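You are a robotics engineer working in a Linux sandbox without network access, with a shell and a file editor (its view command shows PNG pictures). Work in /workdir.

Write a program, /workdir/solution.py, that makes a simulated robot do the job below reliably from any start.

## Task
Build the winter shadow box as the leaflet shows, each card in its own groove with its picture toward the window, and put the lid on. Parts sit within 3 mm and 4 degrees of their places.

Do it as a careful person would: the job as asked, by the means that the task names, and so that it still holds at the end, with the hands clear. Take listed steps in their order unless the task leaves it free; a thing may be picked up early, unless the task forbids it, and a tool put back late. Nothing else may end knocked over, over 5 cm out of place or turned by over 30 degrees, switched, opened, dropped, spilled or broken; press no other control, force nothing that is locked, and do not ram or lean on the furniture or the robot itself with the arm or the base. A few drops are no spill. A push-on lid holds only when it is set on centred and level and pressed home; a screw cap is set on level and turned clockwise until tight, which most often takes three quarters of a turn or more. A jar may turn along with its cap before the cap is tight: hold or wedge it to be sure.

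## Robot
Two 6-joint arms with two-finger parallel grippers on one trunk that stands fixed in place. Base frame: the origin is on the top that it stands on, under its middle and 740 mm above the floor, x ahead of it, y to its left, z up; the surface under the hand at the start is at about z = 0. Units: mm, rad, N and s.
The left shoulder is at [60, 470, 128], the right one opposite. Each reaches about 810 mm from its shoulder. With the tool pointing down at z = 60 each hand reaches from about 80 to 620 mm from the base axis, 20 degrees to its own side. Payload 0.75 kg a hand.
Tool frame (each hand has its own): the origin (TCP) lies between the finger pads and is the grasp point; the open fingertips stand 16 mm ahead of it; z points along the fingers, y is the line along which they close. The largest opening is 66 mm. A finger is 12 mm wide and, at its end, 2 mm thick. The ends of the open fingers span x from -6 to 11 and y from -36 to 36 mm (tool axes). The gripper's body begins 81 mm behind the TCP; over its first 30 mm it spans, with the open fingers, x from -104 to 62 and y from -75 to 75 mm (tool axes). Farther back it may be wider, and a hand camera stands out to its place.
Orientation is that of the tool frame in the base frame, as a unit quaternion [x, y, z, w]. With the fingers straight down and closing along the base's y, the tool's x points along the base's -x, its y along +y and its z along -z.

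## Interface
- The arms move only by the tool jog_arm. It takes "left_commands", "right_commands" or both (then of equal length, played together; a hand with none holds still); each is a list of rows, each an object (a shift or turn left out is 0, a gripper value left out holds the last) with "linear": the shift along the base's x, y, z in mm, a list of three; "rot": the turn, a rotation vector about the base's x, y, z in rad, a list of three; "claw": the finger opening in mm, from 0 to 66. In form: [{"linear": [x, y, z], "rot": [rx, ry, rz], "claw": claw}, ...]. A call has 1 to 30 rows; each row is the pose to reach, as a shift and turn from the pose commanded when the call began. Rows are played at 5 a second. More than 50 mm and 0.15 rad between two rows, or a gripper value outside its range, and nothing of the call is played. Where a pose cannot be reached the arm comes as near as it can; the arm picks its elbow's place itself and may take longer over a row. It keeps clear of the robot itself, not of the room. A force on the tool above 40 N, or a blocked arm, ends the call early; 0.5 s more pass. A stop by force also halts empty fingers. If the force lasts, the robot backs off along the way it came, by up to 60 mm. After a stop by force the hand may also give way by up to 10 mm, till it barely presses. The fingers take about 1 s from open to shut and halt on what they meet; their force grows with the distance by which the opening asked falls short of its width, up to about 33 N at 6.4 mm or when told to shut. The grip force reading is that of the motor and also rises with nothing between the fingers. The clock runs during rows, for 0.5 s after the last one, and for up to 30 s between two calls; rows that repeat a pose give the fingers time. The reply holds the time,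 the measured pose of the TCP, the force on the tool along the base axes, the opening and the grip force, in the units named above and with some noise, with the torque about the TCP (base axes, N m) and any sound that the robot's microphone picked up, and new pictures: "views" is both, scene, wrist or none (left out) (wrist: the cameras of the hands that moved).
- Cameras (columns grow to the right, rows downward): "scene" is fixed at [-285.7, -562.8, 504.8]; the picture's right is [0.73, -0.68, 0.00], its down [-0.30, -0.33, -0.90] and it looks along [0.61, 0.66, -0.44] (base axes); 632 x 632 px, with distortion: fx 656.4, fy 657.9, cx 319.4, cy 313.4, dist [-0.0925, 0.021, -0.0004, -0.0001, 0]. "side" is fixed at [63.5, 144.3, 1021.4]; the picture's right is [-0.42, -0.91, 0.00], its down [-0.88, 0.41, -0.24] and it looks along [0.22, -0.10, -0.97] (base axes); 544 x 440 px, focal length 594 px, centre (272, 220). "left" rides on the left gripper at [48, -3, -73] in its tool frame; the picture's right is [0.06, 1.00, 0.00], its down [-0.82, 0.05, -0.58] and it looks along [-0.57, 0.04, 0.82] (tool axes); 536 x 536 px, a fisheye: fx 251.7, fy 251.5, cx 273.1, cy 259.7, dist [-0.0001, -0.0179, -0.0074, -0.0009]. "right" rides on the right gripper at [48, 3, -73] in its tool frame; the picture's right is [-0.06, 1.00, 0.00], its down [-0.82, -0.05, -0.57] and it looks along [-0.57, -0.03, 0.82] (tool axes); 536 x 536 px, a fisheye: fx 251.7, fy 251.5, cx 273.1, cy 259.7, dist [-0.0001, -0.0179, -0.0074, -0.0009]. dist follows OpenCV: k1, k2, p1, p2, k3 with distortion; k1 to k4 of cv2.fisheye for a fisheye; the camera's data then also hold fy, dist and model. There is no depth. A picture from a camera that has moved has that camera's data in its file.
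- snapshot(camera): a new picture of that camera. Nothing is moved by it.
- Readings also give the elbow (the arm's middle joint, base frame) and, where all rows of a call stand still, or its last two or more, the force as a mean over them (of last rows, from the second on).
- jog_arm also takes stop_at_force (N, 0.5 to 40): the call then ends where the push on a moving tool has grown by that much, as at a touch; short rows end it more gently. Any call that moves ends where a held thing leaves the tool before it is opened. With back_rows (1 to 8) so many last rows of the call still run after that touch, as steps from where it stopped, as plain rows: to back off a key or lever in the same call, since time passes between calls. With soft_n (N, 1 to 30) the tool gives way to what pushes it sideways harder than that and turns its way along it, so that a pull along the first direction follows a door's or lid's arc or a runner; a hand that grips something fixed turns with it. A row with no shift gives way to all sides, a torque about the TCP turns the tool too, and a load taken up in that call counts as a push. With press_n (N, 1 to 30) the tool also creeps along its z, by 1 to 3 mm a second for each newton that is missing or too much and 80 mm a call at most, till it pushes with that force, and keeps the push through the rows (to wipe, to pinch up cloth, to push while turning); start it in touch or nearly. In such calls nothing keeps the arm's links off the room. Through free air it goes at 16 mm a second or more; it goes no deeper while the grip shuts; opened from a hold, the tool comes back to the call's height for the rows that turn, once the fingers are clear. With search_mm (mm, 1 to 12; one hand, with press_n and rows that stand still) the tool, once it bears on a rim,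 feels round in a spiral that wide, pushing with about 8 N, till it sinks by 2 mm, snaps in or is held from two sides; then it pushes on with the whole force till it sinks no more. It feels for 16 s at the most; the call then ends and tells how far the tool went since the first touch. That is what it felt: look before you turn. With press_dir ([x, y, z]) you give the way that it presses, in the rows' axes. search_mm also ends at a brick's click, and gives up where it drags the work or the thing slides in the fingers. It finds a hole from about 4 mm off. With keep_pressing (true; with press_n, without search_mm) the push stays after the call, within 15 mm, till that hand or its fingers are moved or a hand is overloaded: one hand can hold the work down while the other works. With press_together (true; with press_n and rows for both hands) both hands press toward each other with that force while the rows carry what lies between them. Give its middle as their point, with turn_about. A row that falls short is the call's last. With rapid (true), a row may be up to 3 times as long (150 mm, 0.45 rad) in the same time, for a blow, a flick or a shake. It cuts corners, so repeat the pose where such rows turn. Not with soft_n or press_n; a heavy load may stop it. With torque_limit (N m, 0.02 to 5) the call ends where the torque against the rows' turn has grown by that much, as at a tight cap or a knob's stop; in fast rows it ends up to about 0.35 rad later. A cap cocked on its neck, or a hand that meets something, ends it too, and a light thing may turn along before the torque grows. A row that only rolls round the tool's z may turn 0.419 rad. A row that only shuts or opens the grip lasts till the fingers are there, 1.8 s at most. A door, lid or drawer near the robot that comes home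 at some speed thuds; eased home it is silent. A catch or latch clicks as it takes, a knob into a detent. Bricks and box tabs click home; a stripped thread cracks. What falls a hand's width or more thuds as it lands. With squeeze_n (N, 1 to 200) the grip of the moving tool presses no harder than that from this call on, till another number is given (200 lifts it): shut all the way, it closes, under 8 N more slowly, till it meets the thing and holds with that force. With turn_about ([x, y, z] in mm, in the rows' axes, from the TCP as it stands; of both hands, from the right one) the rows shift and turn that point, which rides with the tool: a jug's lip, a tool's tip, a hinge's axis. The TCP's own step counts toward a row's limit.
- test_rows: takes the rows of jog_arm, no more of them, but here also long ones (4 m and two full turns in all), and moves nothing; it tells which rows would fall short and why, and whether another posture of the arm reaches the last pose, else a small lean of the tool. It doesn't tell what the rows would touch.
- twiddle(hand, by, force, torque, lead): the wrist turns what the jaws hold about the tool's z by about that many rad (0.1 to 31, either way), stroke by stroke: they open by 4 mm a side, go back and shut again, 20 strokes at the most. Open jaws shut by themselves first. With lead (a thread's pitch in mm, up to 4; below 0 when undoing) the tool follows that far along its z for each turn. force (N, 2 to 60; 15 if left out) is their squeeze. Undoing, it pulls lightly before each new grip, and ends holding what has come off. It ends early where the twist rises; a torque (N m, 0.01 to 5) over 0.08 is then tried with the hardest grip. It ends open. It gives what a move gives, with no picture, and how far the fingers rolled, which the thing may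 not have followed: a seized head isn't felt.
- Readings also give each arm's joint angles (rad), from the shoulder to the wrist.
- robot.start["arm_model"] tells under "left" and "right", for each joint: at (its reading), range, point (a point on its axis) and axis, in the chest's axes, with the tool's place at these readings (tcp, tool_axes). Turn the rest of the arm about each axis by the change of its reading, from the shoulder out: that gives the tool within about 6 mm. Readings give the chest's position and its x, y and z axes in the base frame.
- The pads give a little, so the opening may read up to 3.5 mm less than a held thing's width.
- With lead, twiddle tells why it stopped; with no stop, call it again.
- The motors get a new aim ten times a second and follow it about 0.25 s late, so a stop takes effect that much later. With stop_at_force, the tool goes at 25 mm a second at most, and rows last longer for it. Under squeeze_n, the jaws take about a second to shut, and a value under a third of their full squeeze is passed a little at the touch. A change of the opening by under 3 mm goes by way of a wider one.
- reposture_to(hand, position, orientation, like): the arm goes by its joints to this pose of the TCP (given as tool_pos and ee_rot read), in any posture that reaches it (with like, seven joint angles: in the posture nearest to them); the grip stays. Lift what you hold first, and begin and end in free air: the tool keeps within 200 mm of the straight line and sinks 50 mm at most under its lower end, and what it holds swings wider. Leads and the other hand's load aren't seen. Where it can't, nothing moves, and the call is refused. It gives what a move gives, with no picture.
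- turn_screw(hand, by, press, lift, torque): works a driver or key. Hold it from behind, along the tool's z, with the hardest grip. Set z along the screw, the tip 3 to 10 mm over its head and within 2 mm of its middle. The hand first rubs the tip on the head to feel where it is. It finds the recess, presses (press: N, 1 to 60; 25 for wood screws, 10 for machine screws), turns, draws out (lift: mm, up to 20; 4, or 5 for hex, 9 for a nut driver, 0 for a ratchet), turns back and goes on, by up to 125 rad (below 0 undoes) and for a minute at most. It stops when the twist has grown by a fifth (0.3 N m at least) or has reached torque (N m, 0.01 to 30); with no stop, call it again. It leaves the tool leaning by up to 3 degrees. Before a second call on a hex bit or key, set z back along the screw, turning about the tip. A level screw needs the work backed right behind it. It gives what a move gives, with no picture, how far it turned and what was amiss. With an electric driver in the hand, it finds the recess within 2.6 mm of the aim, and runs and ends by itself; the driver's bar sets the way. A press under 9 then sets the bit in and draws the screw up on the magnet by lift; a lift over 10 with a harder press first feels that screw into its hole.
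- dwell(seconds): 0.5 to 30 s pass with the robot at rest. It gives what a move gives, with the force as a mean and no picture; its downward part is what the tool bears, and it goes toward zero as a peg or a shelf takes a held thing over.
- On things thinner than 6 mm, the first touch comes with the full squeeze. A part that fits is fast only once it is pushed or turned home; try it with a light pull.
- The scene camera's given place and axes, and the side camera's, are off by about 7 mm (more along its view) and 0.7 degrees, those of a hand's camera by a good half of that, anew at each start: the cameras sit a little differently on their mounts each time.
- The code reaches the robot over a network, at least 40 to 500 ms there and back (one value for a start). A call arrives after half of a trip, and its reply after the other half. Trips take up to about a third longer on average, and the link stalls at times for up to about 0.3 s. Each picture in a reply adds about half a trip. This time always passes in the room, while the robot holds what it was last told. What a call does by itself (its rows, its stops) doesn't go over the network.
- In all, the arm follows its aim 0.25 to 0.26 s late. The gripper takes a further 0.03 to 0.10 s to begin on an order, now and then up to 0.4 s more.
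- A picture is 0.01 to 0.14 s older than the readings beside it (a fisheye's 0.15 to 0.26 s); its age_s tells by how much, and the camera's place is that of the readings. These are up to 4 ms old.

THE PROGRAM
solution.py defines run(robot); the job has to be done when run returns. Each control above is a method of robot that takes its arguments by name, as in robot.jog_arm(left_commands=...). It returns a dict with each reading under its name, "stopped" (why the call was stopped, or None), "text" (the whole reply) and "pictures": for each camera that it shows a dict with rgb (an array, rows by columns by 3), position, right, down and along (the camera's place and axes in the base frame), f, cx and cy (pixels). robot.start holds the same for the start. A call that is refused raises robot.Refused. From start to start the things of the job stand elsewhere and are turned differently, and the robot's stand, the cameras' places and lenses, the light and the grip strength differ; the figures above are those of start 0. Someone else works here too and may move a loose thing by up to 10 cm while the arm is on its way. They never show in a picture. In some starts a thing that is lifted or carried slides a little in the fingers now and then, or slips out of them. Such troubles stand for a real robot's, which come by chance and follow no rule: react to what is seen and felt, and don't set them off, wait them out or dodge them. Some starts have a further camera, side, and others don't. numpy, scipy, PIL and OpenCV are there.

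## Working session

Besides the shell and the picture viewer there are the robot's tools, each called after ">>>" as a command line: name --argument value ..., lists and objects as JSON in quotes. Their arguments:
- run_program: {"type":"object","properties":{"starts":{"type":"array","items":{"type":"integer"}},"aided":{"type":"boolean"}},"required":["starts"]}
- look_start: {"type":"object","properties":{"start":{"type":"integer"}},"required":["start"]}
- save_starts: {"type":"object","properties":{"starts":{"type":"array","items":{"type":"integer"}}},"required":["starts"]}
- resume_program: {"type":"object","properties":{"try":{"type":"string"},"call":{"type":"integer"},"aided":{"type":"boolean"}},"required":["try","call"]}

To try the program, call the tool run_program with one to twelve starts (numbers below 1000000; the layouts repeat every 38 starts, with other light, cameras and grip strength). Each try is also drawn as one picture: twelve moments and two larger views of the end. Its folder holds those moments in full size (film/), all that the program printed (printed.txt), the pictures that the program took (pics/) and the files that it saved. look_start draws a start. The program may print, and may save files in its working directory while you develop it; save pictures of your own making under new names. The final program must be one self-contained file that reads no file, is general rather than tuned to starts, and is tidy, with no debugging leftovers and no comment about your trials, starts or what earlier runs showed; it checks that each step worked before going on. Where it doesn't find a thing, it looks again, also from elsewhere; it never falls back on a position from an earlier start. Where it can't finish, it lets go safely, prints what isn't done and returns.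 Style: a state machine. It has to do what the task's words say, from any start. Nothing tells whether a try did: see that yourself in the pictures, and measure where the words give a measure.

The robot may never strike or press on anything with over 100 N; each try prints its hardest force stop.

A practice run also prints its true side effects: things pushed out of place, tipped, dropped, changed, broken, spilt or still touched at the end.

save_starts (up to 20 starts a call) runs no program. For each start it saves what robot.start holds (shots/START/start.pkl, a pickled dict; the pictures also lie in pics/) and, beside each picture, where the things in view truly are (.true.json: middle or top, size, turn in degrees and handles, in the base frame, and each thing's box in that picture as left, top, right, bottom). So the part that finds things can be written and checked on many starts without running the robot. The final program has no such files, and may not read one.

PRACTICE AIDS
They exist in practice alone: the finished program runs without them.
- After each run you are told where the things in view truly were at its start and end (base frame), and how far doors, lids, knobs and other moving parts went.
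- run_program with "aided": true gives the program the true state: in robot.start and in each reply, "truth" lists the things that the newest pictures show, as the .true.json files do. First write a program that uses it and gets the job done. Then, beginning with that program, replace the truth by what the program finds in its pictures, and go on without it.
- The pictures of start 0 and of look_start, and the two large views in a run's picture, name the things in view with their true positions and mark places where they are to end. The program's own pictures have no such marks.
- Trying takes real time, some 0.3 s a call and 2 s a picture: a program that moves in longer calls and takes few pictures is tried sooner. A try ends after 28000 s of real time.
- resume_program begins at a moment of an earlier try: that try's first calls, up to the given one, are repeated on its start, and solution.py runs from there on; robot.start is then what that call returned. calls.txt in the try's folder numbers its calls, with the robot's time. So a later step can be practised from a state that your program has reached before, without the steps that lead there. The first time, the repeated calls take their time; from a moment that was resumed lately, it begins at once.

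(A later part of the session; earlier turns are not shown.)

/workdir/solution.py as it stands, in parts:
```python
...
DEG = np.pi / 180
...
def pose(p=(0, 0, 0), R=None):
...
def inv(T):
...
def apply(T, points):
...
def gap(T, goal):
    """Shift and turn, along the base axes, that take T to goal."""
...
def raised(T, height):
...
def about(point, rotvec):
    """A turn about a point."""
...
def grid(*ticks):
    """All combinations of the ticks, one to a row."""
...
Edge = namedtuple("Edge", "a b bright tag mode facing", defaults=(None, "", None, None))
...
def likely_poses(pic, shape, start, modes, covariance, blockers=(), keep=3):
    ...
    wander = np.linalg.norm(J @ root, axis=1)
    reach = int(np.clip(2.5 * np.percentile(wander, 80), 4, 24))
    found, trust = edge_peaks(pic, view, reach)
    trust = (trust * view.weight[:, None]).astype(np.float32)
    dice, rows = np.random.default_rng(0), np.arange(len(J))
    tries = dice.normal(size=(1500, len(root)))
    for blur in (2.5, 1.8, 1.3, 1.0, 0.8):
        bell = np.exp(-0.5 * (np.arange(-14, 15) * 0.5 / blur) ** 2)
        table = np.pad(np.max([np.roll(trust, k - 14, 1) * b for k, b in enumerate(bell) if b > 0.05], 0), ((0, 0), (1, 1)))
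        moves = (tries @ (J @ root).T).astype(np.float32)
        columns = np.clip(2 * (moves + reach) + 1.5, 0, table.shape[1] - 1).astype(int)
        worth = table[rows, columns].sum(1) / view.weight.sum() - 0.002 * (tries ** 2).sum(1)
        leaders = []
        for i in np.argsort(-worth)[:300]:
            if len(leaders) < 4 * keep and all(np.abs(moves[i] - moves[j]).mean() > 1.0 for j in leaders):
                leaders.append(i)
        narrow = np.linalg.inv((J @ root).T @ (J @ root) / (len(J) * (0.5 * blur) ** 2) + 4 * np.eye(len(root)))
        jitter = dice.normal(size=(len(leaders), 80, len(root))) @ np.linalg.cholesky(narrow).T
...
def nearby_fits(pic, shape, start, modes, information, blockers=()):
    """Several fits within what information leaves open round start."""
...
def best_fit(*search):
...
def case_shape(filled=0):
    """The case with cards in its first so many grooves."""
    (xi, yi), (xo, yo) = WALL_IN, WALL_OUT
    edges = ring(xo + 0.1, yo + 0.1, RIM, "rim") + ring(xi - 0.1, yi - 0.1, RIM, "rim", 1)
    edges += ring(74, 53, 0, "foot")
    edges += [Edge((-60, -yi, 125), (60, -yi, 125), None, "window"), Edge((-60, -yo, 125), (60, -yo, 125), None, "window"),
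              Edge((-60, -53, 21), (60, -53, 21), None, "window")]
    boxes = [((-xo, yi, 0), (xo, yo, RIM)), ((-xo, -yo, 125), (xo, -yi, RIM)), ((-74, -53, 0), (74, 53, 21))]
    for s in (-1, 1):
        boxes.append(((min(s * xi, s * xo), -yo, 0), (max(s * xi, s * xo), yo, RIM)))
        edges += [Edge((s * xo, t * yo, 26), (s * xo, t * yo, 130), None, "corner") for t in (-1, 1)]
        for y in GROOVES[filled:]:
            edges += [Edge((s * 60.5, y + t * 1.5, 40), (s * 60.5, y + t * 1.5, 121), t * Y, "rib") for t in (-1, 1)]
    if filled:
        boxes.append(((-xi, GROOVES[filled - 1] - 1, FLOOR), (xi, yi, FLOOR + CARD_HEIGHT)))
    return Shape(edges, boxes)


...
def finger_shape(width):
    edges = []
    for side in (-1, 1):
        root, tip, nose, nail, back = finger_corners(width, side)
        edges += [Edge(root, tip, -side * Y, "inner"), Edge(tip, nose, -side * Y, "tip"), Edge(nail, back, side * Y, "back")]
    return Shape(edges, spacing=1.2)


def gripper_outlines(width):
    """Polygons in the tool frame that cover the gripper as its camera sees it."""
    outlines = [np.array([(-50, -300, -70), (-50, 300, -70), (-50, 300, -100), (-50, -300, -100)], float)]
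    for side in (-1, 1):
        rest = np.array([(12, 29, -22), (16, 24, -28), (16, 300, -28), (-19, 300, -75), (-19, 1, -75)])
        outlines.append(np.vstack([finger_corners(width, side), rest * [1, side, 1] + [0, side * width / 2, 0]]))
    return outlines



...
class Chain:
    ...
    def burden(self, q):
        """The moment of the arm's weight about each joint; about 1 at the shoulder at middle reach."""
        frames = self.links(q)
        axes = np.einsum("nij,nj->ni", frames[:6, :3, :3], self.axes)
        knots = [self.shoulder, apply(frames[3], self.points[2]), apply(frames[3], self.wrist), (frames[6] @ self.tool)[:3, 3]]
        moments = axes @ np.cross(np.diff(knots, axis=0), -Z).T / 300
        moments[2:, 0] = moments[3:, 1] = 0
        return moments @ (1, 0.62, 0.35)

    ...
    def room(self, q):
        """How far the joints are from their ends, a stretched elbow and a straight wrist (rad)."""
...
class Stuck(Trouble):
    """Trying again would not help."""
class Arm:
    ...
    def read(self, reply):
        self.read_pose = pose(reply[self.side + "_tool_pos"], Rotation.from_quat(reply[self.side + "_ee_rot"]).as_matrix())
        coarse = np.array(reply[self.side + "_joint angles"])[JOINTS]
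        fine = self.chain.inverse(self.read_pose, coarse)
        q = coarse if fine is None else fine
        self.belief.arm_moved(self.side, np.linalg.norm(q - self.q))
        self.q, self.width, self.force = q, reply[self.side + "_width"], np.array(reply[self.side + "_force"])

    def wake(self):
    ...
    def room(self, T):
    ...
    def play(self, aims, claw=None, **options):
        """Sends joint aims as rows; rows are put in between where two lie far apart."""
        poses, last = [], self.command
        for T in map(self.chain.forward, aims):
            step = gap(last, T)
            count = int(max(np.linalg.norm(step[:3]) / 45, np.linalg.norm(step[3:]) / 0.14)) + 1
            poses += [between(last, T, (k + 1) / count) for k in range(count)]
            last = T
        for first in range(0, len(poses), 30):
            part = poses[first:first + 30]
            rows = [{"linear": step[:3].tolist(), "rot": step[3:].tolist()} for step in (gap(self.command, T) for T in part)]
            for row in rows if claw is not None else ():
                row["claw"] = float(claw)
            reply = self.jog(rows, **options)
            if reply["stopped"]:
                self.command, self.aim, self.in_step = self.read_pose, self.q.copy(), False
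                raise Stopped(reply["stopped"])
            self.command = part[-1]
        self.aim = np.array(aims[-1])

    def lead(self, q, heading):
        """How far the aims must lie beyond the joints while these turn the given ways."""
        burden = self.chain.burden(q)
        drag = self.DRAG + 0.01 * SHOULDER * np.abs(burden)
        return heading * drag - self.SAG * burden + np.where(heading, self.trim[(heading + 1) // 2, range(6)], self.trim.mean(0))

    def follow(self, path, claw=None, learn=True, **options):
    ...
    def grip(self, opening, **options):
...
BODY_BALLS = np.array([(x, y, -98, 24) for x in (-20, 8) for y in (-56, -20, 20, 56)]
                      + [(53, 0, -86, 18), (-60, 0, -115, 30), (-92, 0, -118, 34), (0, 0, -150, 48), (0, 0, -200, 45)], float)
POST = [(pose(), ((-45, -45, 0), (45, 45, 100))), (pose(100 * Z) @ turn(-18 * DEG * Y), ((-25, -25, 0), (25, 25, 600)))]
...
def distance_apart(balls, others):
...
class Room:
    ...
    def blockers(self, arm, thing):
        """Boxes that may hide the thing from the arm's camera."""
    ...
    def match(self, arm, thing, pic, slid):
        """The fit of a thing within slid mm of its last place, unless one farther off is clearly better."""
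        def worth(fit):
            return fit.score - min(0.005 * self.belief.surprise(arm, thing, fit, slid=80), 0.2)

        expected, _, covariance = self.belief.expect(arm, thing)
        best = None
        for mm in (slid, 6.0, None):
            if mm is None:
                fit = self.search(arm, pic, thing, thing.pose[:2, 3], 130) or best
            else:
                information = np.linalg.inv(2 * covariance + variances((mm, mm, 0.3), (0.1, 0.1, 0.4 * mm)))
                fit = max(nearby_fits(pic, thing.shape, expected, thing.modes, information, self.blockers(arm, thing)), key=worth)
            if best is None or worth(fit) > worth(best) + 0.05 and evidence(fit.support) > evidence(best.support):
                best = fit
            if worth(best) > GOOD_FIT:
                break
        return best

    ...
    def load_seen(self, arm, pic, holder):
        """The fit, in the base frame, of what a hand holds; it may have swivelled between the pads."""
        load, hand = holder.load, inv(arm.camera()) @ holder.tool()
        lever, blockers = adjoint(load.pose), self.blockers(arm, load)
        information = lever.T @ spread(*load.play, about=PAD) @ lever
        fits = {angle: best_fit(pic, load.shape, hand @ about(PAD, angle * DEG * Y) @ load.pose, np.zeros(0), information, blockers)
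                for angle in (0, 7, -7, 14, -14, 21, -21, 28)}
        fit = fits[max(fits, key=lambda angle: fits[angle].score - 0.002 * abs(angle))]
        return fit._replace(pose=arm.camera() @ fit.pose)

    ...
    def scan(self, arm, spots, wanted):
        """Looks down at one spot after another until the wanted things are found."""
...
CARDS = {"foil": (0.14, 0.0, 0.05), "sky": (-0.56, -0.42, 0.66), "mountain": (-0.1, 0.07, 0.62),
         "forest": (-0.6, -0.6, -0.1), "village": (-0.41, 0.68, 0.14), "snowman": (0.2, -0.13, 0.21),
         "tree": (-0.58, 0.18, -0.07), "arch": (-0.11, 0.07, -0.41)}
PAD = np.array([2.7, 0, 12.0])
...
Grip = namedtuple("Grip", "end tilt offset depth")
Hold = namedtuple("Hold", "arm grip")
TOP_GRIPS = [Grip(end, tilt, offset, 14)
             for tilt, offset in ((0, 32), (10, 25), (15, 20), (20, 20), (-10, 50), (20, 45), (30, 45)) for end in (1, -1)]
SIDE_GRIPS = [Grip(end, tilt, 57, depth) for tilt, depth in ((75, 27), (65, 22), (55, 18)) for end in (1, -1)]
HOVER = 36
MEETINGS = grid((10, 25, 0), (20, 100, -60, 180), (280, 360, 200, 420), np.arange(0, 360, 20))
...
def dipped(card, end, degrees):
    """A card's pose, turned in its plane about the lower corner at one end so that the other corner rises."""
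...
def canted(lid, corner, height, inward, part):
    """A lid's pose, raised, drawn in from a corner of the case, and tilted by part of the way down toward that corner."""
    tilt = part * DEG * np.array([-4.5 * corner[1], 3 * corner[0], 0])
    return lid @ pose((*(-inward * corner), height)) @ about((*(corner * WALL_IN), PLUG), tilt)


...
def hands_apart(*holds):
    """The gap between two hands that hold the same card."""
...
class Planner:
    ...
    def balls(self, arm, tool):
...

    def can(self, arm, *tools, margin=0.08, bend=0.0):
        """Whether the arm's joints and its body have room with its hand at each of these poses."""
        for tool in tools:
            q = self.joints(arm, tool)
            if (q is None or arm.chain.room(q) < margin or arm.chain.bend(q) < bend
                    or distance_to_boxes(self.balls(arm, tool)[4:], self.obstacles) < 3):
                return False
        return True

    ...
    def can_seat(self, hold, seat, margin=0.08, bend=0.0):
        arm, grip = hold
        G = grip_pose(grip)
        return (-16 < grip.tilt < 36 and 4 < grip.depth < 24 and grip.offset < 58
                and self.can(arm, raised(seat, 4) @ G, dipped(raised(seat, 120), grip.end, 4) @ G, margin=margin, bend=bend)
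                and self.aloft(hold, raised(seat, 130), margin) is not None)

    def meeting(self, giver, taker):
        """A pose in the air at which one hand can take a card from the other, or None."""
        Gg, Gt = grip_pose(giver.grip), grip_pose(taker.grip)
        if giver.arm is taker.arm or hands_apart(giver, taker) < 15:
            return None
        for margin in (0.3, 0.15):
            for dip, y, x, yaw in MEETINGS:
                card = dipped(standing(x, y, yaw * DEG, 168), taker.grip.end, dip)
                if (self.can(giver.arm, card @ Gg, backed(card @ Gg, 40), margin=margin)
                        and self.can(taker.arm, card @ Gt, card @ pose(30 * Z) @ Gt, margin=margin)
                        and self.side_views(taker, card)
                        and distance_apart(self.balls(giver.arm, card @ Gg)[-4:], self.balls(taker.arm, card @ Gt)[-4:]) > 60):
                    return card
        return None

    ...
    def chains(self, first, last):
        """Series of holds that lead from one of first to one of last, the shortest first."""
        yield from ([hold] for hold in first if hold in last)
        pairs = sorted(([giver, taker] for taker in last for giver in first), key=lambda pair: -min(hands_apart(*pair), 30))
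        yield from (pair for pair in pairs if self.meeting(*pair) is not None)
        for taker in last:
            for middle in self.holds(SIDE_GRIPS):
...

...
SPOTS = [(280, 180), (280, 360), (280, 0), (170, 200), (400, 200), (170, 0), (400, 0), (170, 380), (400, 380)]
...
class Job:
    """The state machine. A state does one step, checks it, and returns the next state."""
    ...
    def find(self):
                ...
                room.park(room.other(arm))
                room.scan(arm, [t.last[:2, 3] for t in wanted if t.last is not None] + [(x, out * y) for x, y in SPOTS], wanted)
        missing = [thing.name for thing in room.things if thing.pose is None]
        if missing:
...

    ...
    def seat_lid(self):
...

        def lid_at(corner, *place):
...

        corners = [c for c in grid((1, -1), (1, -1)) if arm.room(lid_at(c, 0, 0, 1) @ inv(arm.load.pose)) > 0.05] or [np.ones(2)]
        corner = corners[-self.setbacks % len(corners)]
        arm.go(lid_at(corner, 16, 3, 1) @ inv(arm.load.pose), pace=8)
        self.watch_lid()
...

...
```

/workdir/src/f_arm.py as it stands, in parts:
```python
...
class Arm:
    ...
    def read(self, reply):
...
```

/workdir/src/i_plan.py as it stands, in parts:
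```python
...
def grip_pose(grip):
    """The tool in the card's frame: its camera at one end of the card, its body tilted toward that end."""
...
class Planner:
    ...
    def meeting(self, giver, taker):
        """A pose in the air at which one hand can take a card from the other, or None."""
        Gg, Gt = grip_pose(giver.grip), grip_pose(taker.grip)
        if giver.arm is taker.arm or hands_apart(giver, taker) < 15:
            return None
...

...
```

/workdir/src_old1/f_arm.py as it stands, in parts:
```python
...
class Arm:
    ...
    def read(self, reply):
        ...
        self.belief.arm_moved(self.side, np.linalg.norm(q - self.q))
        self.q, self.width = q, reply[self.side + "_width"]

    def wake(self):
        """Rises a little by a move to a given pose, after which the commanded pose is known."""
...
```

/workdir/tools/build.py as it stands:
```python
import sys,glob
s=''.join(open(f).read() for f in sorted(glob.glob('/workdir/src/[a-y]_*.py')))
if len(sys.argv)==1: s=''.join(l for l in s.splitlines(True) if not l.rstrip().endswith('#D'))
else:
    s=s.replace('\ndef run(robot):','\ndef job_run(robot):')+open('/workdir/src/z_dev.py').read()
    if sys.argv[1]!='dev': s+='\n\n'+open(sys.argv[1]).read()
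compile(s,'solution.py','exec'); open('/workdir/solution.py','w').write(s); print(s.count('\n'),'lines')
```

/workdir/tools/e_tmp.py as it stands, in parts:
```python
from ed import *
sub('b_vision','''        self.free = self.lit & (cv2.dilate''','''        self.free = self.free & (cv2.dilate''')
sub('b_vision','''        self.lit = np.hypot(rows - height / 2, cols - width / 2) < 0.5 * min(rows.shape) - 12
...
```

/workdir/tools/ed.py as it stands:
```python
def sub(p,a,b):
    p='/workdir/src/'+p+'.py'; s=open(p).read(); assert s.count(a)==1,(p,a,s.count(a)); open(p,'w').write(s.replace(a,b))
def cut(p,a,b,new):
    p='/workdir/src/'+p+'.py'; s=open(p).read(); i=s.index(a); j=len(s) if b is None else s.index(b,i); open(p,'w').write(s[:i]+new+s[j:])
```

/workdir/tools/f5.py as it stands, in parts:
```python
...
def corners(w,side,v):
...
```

```bash
cd /workdir/tools && python3 - <<'EOF'
from ed import *
sub('b_vision','''        table = np.pad(np.max([np.roll(trust, k - 14, 1) * b for k, b in enumerate(bell) if b > 0.05], 0), ((0, 0), (1, 1)))
''','''        table = np.max([np.roll(trust, k - 14, 1) * b for k, b in enumerate(bell) if b > 0.05], 0)
        table = np.pad(table, ((0, 0), (1, 1)))
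''')
sub('c_shapes','''    edges += [Edge((-60, -yi, 125), (60, -yi, 125), None, "window"), Edge((-60, -yo, 125), (60, -yo, 125), None, "window"),
              Edge((-60, -53, 21), (60, -53, 21), None, "window")]
''','''    edges += [Edge((-60, -y, z), (60, -y, z), None, "window") for y, z in ((yi, 125), (yo, 125), (53, 21))]
''')
sub('c_shapes','''Edge(tip, nose, -side * Y, "tip"), Edge(nail''','''Edge(tip, nose, -side * Y, "tip"),
                  Edge(nail''')
sub('c_shapes','''    return outlines

''','''    return outlines
''')
sub('d_chain','''        knots = [self.shoulder, apply(frames[3], self.points[2]), apply(frames[3], self.wrist), (frames[6] @ self.tool)[:3, 3]]
''','''        knots = [self.shoulder, *apply(frames[3], [self.points[2], self.wrist]), (frames[6] @ self.tool)[:3, 3]]
''')
sub('f_arm','''        self.read_pose = pose(reply[self.side + "_tool_pos"], Rotation.from_quat(reply[self.side + "_ee_rot"]).as_matrix())
''','''        axes = Rotation.from_quat(reply[self.side + "_ee_rot"]).as_matrix()
        self.read_pose = pose(reply[self.side + "_tool_pos"], axes)
''')
sub('f_arm','''            rows = [{"linear": step[:3].tolist(), "rot": step[3:].tolist()} for step in (gap(self.command, T) for T in part)]
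            for row in rows if claw is not None else ():
                row["claw"] = float(claw)
''','''            steps = [gap(self.command, T).tolist() for T in part]
            rows = [{"linear": step[:3], "rot": step[3:], **opening} for step in steps]
''')
sub('f_arm','''        poses, last = [], self.command
''','''        poses, last = [], self.command
        opening = {} if claw is None else {"claw": float(claw)}
''')
sub('f_arm','''        return heading * drag - self.SAG * burden + np.where(heading, self.trim[(heading + 1) // 2, range(6)], self.trim.mean(0))
''','''        trim = np.where(heading, self.trim[(heading + 1) // 2, range(6)], self.trim.mean(0))
        return heading * drag - self.SAG * burden + trim
''')
sub('f_arm','''        self.q, self.width, self.force = q, reply[self.side + "_width"], np.array(reply[self.side + "_force"])
''','''        self.q, self.width = q, reply[self.side + "_width"]
        self.force = np.array(reply[self.side + "_force"]) #D
''')
sub('g_room','''(-92, 0, -118, 34), (0, 0, -150, 48), (0, 0, -200, 45)], float)''','''(-92, 0, -118, 34)]
                      + [(0, 0, -150, 48), (0, 0, -200, 45)], float)''')
sub('g_room','''                fit = max(nearby_fits(pic, thing.shape, expected, thing.modes, information, self.blockers(arm, thing)), key=worth)
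''','''                fits = nearby_fits(pic, thing.shape, expected, thing.modes, information, self.blockers(arm, thing))
                fit = max(fits, key=worth)
''')
sub('g_room','''        fits = {angle: best_fit(pic, load.shape, hand @ about(PAD, angle * DEG * Y) @ load.pose, np.zeros(0), information, blockers)
                for angle in (0, 7, -7, 14, -14, 21, -21, 28)}
''','''        starts = {angle: hand @ about(PAD, angle * DEG * Y) @ load.pose for angle in (0, 7, -7, 14, -14, 21, -21, 28)}
        fits = {angle: best_fit(pic, load.shape, T, np.zeros(0), information, blockers) for angle, T in starts.items()}
''')
sub('i_plan','''TOP_GRIPS = [Grip(end, tilt, offset, 14)
             for tilt, offset in ((0, 32), (10, 25), (15, 20), (20, 20), (-10, 50), (20, 45), (30, 45)) for end in (1, -1)]
''','''TOP_GRIPS = [Grip(end, tilt, offset, 14)
             for tilt, offset in ((0, 32), (10, 25), (15, 20), (20, 20), (-10, 50), (20, 45), (30, 45))
             for end in (1, -1)]
''')
sub('i_plan','''"""A lid's pose, raised, drawn in from a corner of the case, and tilted by part of the way down toward that corner."""''','''"""A lid's pose, raised, drawn in from a corner of the case, and tilted down toward it by part of a full cant."""''')
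sub('i_plan','''        return (-16 < grip.tilt < 36 and 4 < grip.depth < 24 and grip.offset < 58
                and self.can(arm, raised(seat, 4) @ G, dipped(raised(seat, 120), grip.end, 4) @ G, margin=margin, bend=bend)
''','''        low, high = raised(seat, 4), dipped(raised(seat, 120), grip.end, 4)
        return (-16 < grip.tilt < 36 and 4 < grip.depth < 24 and grip.offset < 58
                and self.can(arm, low @ G, high @ G, margin=margin, bend=bend)
''')
sub('i_plan','''                        and distance_apart(self.balls(giver.arm, card @ Gg)[-4:], self.balls(taker.arm, card @ Gt)[-4:]) > 60):
''','''                        and distance_apart(self.forearm(giver.arm, card @ Gg), self.forearm(taker.arm, card @ Gt)) > 60):
''')
sub('i_plan','''    def can(self, arm''','''    def forearm(self, arm, tool):
        return self.balls(arm, tool)[-4:]

    def can(self, arm''')
sub('i_plan','''        pairs = sorted(([giver, taker] for taker in last for giver in first), key=lambda pair: -min(hands_apart(*pair), 30))
''','''        pairs = [[giver, taker] for taker in last for giver in first]
        pairs.sort(key=lambda pair: -min(hands_apart(*pair), 30))
''')
sub('j_job','''                room.scan(arm, [t.last[:2, 3] for t in wanted if t.last is not None] + [(x, out * y) for x, y in SPOTS], wanted)
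''','''                last_seen = [thing.last[:2, 3] for thing in wanted if thing.last is not None]
                room.scan(arm, last_seen + [(x, out * y) for x, y in SPOTS], wanted)
''')
sub('j_job','''        corners = [c for c in grid((1, -1), (1, -1)) if arm.room(lid_at(c, 0, 0, 1) @ inv(arm.load.pose)) > 0.05] or [np.ones(2)]
        corner = corners[-self.setbacks % len(corners)]
''','''        corners = [c for c in grid((1, -1), (1, -1)) if arm.room(lid_at(c, 0, 0, 1) @ inv(arm.load.pose)) > 0.05]
        corner = corners[-self.setbacks % len(corners)] if corners else np.ones(2)
''')
EOF
cd .. && python3 tools/build.py && awk 'length>120{print NR": "$0}' solution.py; grep -n "force" solution.py; cat > exp/stuck.py <<'EOF'
MODE = {}
def stage(job):
    n = int(abs(job.left.robot.start['left_tool_pos'][0])) % 2
    return n
_ac, _sl, _pc = Job.aim_card, Job.seat_lid, Job.pick_card
def aim_card(self):
    if self.placed == 1: raise Stuck('staged at the rim')
    return _ac(self)
Job.aim_card = aim_card
EOF
cat > exp/stuck2.py <<'EOF'
def link_then_lid(self, _link=Job.link_arms):
    _link(self); self.placed = len(CARDS)
    return self.choose
link_then_lid.__name__ = 'link_arms'
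Job.link_arms = link_then_lid
def seat_lid(self): raise Stuck('staged with the lid')
Job.seat_lid = seat_lid
EOF
python3 tools/build.py exp/stuck.py; cd tools; timeout 300 python3 dry.py 2 0 3 24 2>&1 | tail -3
```

```text
2103 lines
1447:                         and distance_apart(self.forearm(giver.arm, card @ Gg), self.forearm(taker.arm, card @ Gt)) > 60):
2207 lines
0 detourx2 HO detourx2 HOx2 detourx2 lid:r30>case 9s
3 c1x2 lid:r0>rack lid:l15>case 4s
24 lid:r30>case 3s
```

```bash
cd /workdir/tools && python3 - <<'EOF'
from ed import *
sub('i_plan','''        Gg, Gt = grip_pose(giver.grip), grip_pose(taker.grip)
''','''        G, H = grip_pose(giver.grip), grip_pose(taker.grip)
''')
p='/workdir/src/i_plan.py'; s=open(p).read().replace('@ Gg','@ G').replace('@ Gt','@ H'); open(p,'w').write(s)
EOF
cd .. && grep -n "Gg\|Gt" src/*.py; python3 tools/build.py exp/stuck.py
```

```text
2207 lines
```

>>> run_program --starts '[55,56]' --aided true

```text
start 55: the program ran to its end; ended at 226 s after 101 calls; force stops 0; side effects: none; picture: runs/026_start55/film.png
truly, at the start (base frame, mm): shadow box case middle [191.0, 138.0, 66.0], turned -4.0 degrees; foil card middle [270.0, 310.0, 61.0], turned -82.0 degrees; sky card middle [363.0, 24.0, 61.0], turned -91.0 degrees; mountain card middle [151.0, 294.0, 61.0], turned -82.0 degrees; forest card middle [443.0, 23.0, 61.0], turned -91.0 degrees; village card middle [230.0, 304.0, 61.0], turned -82.0 degrees; snowman card middle [323.0, 24.0, 61.0], turned -91.0 degrees; tree card middle [403.0, 23.0, 61.0], turned -91.0 degrees; arch card middle [190.0, 299.0, 61.0], turned -82.0 degrees; shadow box lid middle [171.0, -146.0, 17.0], turned -18.0 degrees; slotted rack middle [381.0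, 23.0, 10.0], turned -91.0 degrees; slotted rack middle [212.0, 302.0, 10.0], turned -82.0 degrees; leaflet middle [576.0, 144.0, 131.0], turned -91.0 degrees; lock bar middle [337.0, -324.0, 10.0], turned -90.0 degrees; letter u block middle [222.0, -331.0, 12.0], turned -93.0 degrees; spacing block middle [297.0, -393.0, 9.0], turned -95.0 degrees
truly, at the end (base frame, mm): shadow box case middle [191.0, 138.0, 66.0], turned -4.0 degrees; foil card middle [193.0, 176.0, 74.0], turned -4.0 degrees; sky card middle [273.0, 309.0, 61.0], turned -82.0 degrees; mountain card middle [151.0, 294.0, 61.0], turned -82.0 degrees; forest card middle [443.0, 23.0, 61.0], turned -91.0 degrees; village card middle [230.0, 304.0, 61.0], turned -82.0 degrees; snowman card middle [323.0, 24.0, 61.0], turned -91.0 degrees; tree card middle [403.0, 23.0, 61.0], turned -91.0 degrees; arch card middle [190.0, 299.0, 61.0], turned -82.0 degrees; shadow box lid middle [171.0, -146.0, 17.0], turned -18.0 degrees; letter i block middle [220.0, -454.0, 12.0], turned -90.0 degrees; letter e block middle [301.0, -450.0, 12.0], turned -92.0 degrees; letter r block middle [222.0, -393.0, 12.0], turned -97.0 degrees; spacing block middle [297.0, -393.0, 9.0], turned -95.0 degrees; steel chase middle [262.0, -610.0, 8.0], turned -90.0 degrees; letter h block middle [377.0, -451.0, 12.0], turned -91.0 degrees
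Not done: the sky card, the mountain card, the forest card,  | push 0 insp 0 back 0 HO 0 setbacks ['staged at the rim']

start 56: the program ran to its end; ended at 223 s after 106 calls; force stops 0; side effects: none; picture: runs/026_start56/film.png
truly, at the start (base frame, mm): shadow box case middle [359.0, 134.0, 67.0], turned 100.0 degrees; foil card middle [371.0, 375.0, 61.0], turned -69.0 degrees; sky card middle [306.0, -45.0, 61.0], turned -90.0 degrees; mountain card middle [259.0, 333.0, 61.0], turned -69.0 degrees; forest card middle [386.0, -45.0, 61.0], turned -90.0 degrees; village card middle [334.0, 361.0, 61.0], turned -69.0 degrees; snowman card middle [266.0, -45.0, 61.0], turned -90.0 degrees; tree card middle [346.0, -45.0, 61.0], turned -90.0 degrees; arch card middle [296.0, 347.0, 61.0], turned -69.0 degrees; shadow box lid middle [379.0, -209.0, 17.0], turned 12.0 degrees; slotted rack middle [324.0, -45.0, 10.0], turned -90.0 degrees; slotted rack middle [316.0, 355.0, 10.0], turned -69.0 degrees; leaflet middle [550.0, 209.0, 131.0], turned -91.0 degrees; lock bar middle [337.0, -324.0, 10.0], turned -90.0 degrees; letter u block middle [222.0, -331.0, 12.0], turned -93.0 degrees; letter e block middle [376.0, -392.0, 12.0], turned -87.0 degrees
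truly, at the end (base frame, mm): shadow box case middle [358.0, 135.0, 67.0], turned 100.0 degrees; foil card middle [320.0, 128.0, 75.0], turned 100.0 degrees; sky card middle [374.0, 376.0, 61.0], turned -69.0 degrees; mountain card middle [259.0, 333.0, 61.0], turned -69.0 degrees; forest card middle [386.0, -45.0, 61.0], turned -90.0 degrees; village card middle [334.0, 361.0, 61.0], turned -69.0 degrees; snowman card middle [266.0, -45.0, 61.0], turned -90.0 degrees; tree card middle [346.0, -45.0, 61.0], turned -90.0 degrees; arch card middle [296.0, 347.0, 61.0], turned -69.0 degrees; shadow box lid middle [379.0, -209.0, 17.0], turned 12.0 degrees; letter i block middle [220.0, -454.0, 12.0], turned -90.0 degrees; letter e block middle [302.0, -450.0, 12.0], turned -92.0 degrees; letter r block middle [222.0, -393.0, 12.0], turned -97.0 degrees; steel chase middle [262.0, -610.0, 8.0], turned -90.0 degrees; spacing block middle [297.0, -393.0, 9.0], turned -95.0 degrees; letter h block middle [377.0, -451.0, 12.0], turned -91.0 degrees
Not done: the sky card, the mountain card, the forest card,  | push 0 insp 0 back 0 HO 0 setbacks ['staged at the rim']
```

```bash
cd /workdir && ls; ls exp; cat tools/build.py; cat exp/stuck2.py
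```

```text
exp
pics
runs
shots
solution.py
src
src_old1
src_old2
src_old3
src_old4
src_old5
start0
tools
v
lid.py
lid1.py
lid2.py
pick.py
servo.py
servo2.py
stuck.py
stuck2.py
survey.py
trouble.py
import sys,glob
s=''.join(open(f).read() for f in sorted(glob.glob('/workdir/src/[a-y]_*.py')))
if len(sys.argv)==1: s=''.join(l for l in s.splitlines(True) if not l.rstrip().endswith('#D'))
else:
    s=s.replace('\ndef run(robot):','\ndef job_run(robot):')+open('/workdir/src/z_dev.py').read()
    if sys.argv[1]!='dev': s+='\n\n'+open(sys.argv[1]).read()
compile(s,'solution.py','exec'); open('/workdir/solution.py','w').write(s); print(s.count('\n'),'lines')
def link_then_lid(self, _link=Job.link_arms):
    _link(self); self.placed = len(CARDS)
    return self.choose
link_then_lid.__name__ = 'link_arms'
Job.link_arms = link_then_lid
def seat_lid(self): raise Stuck('staged with the lid')
Job.seat_lid = seat_lid
```

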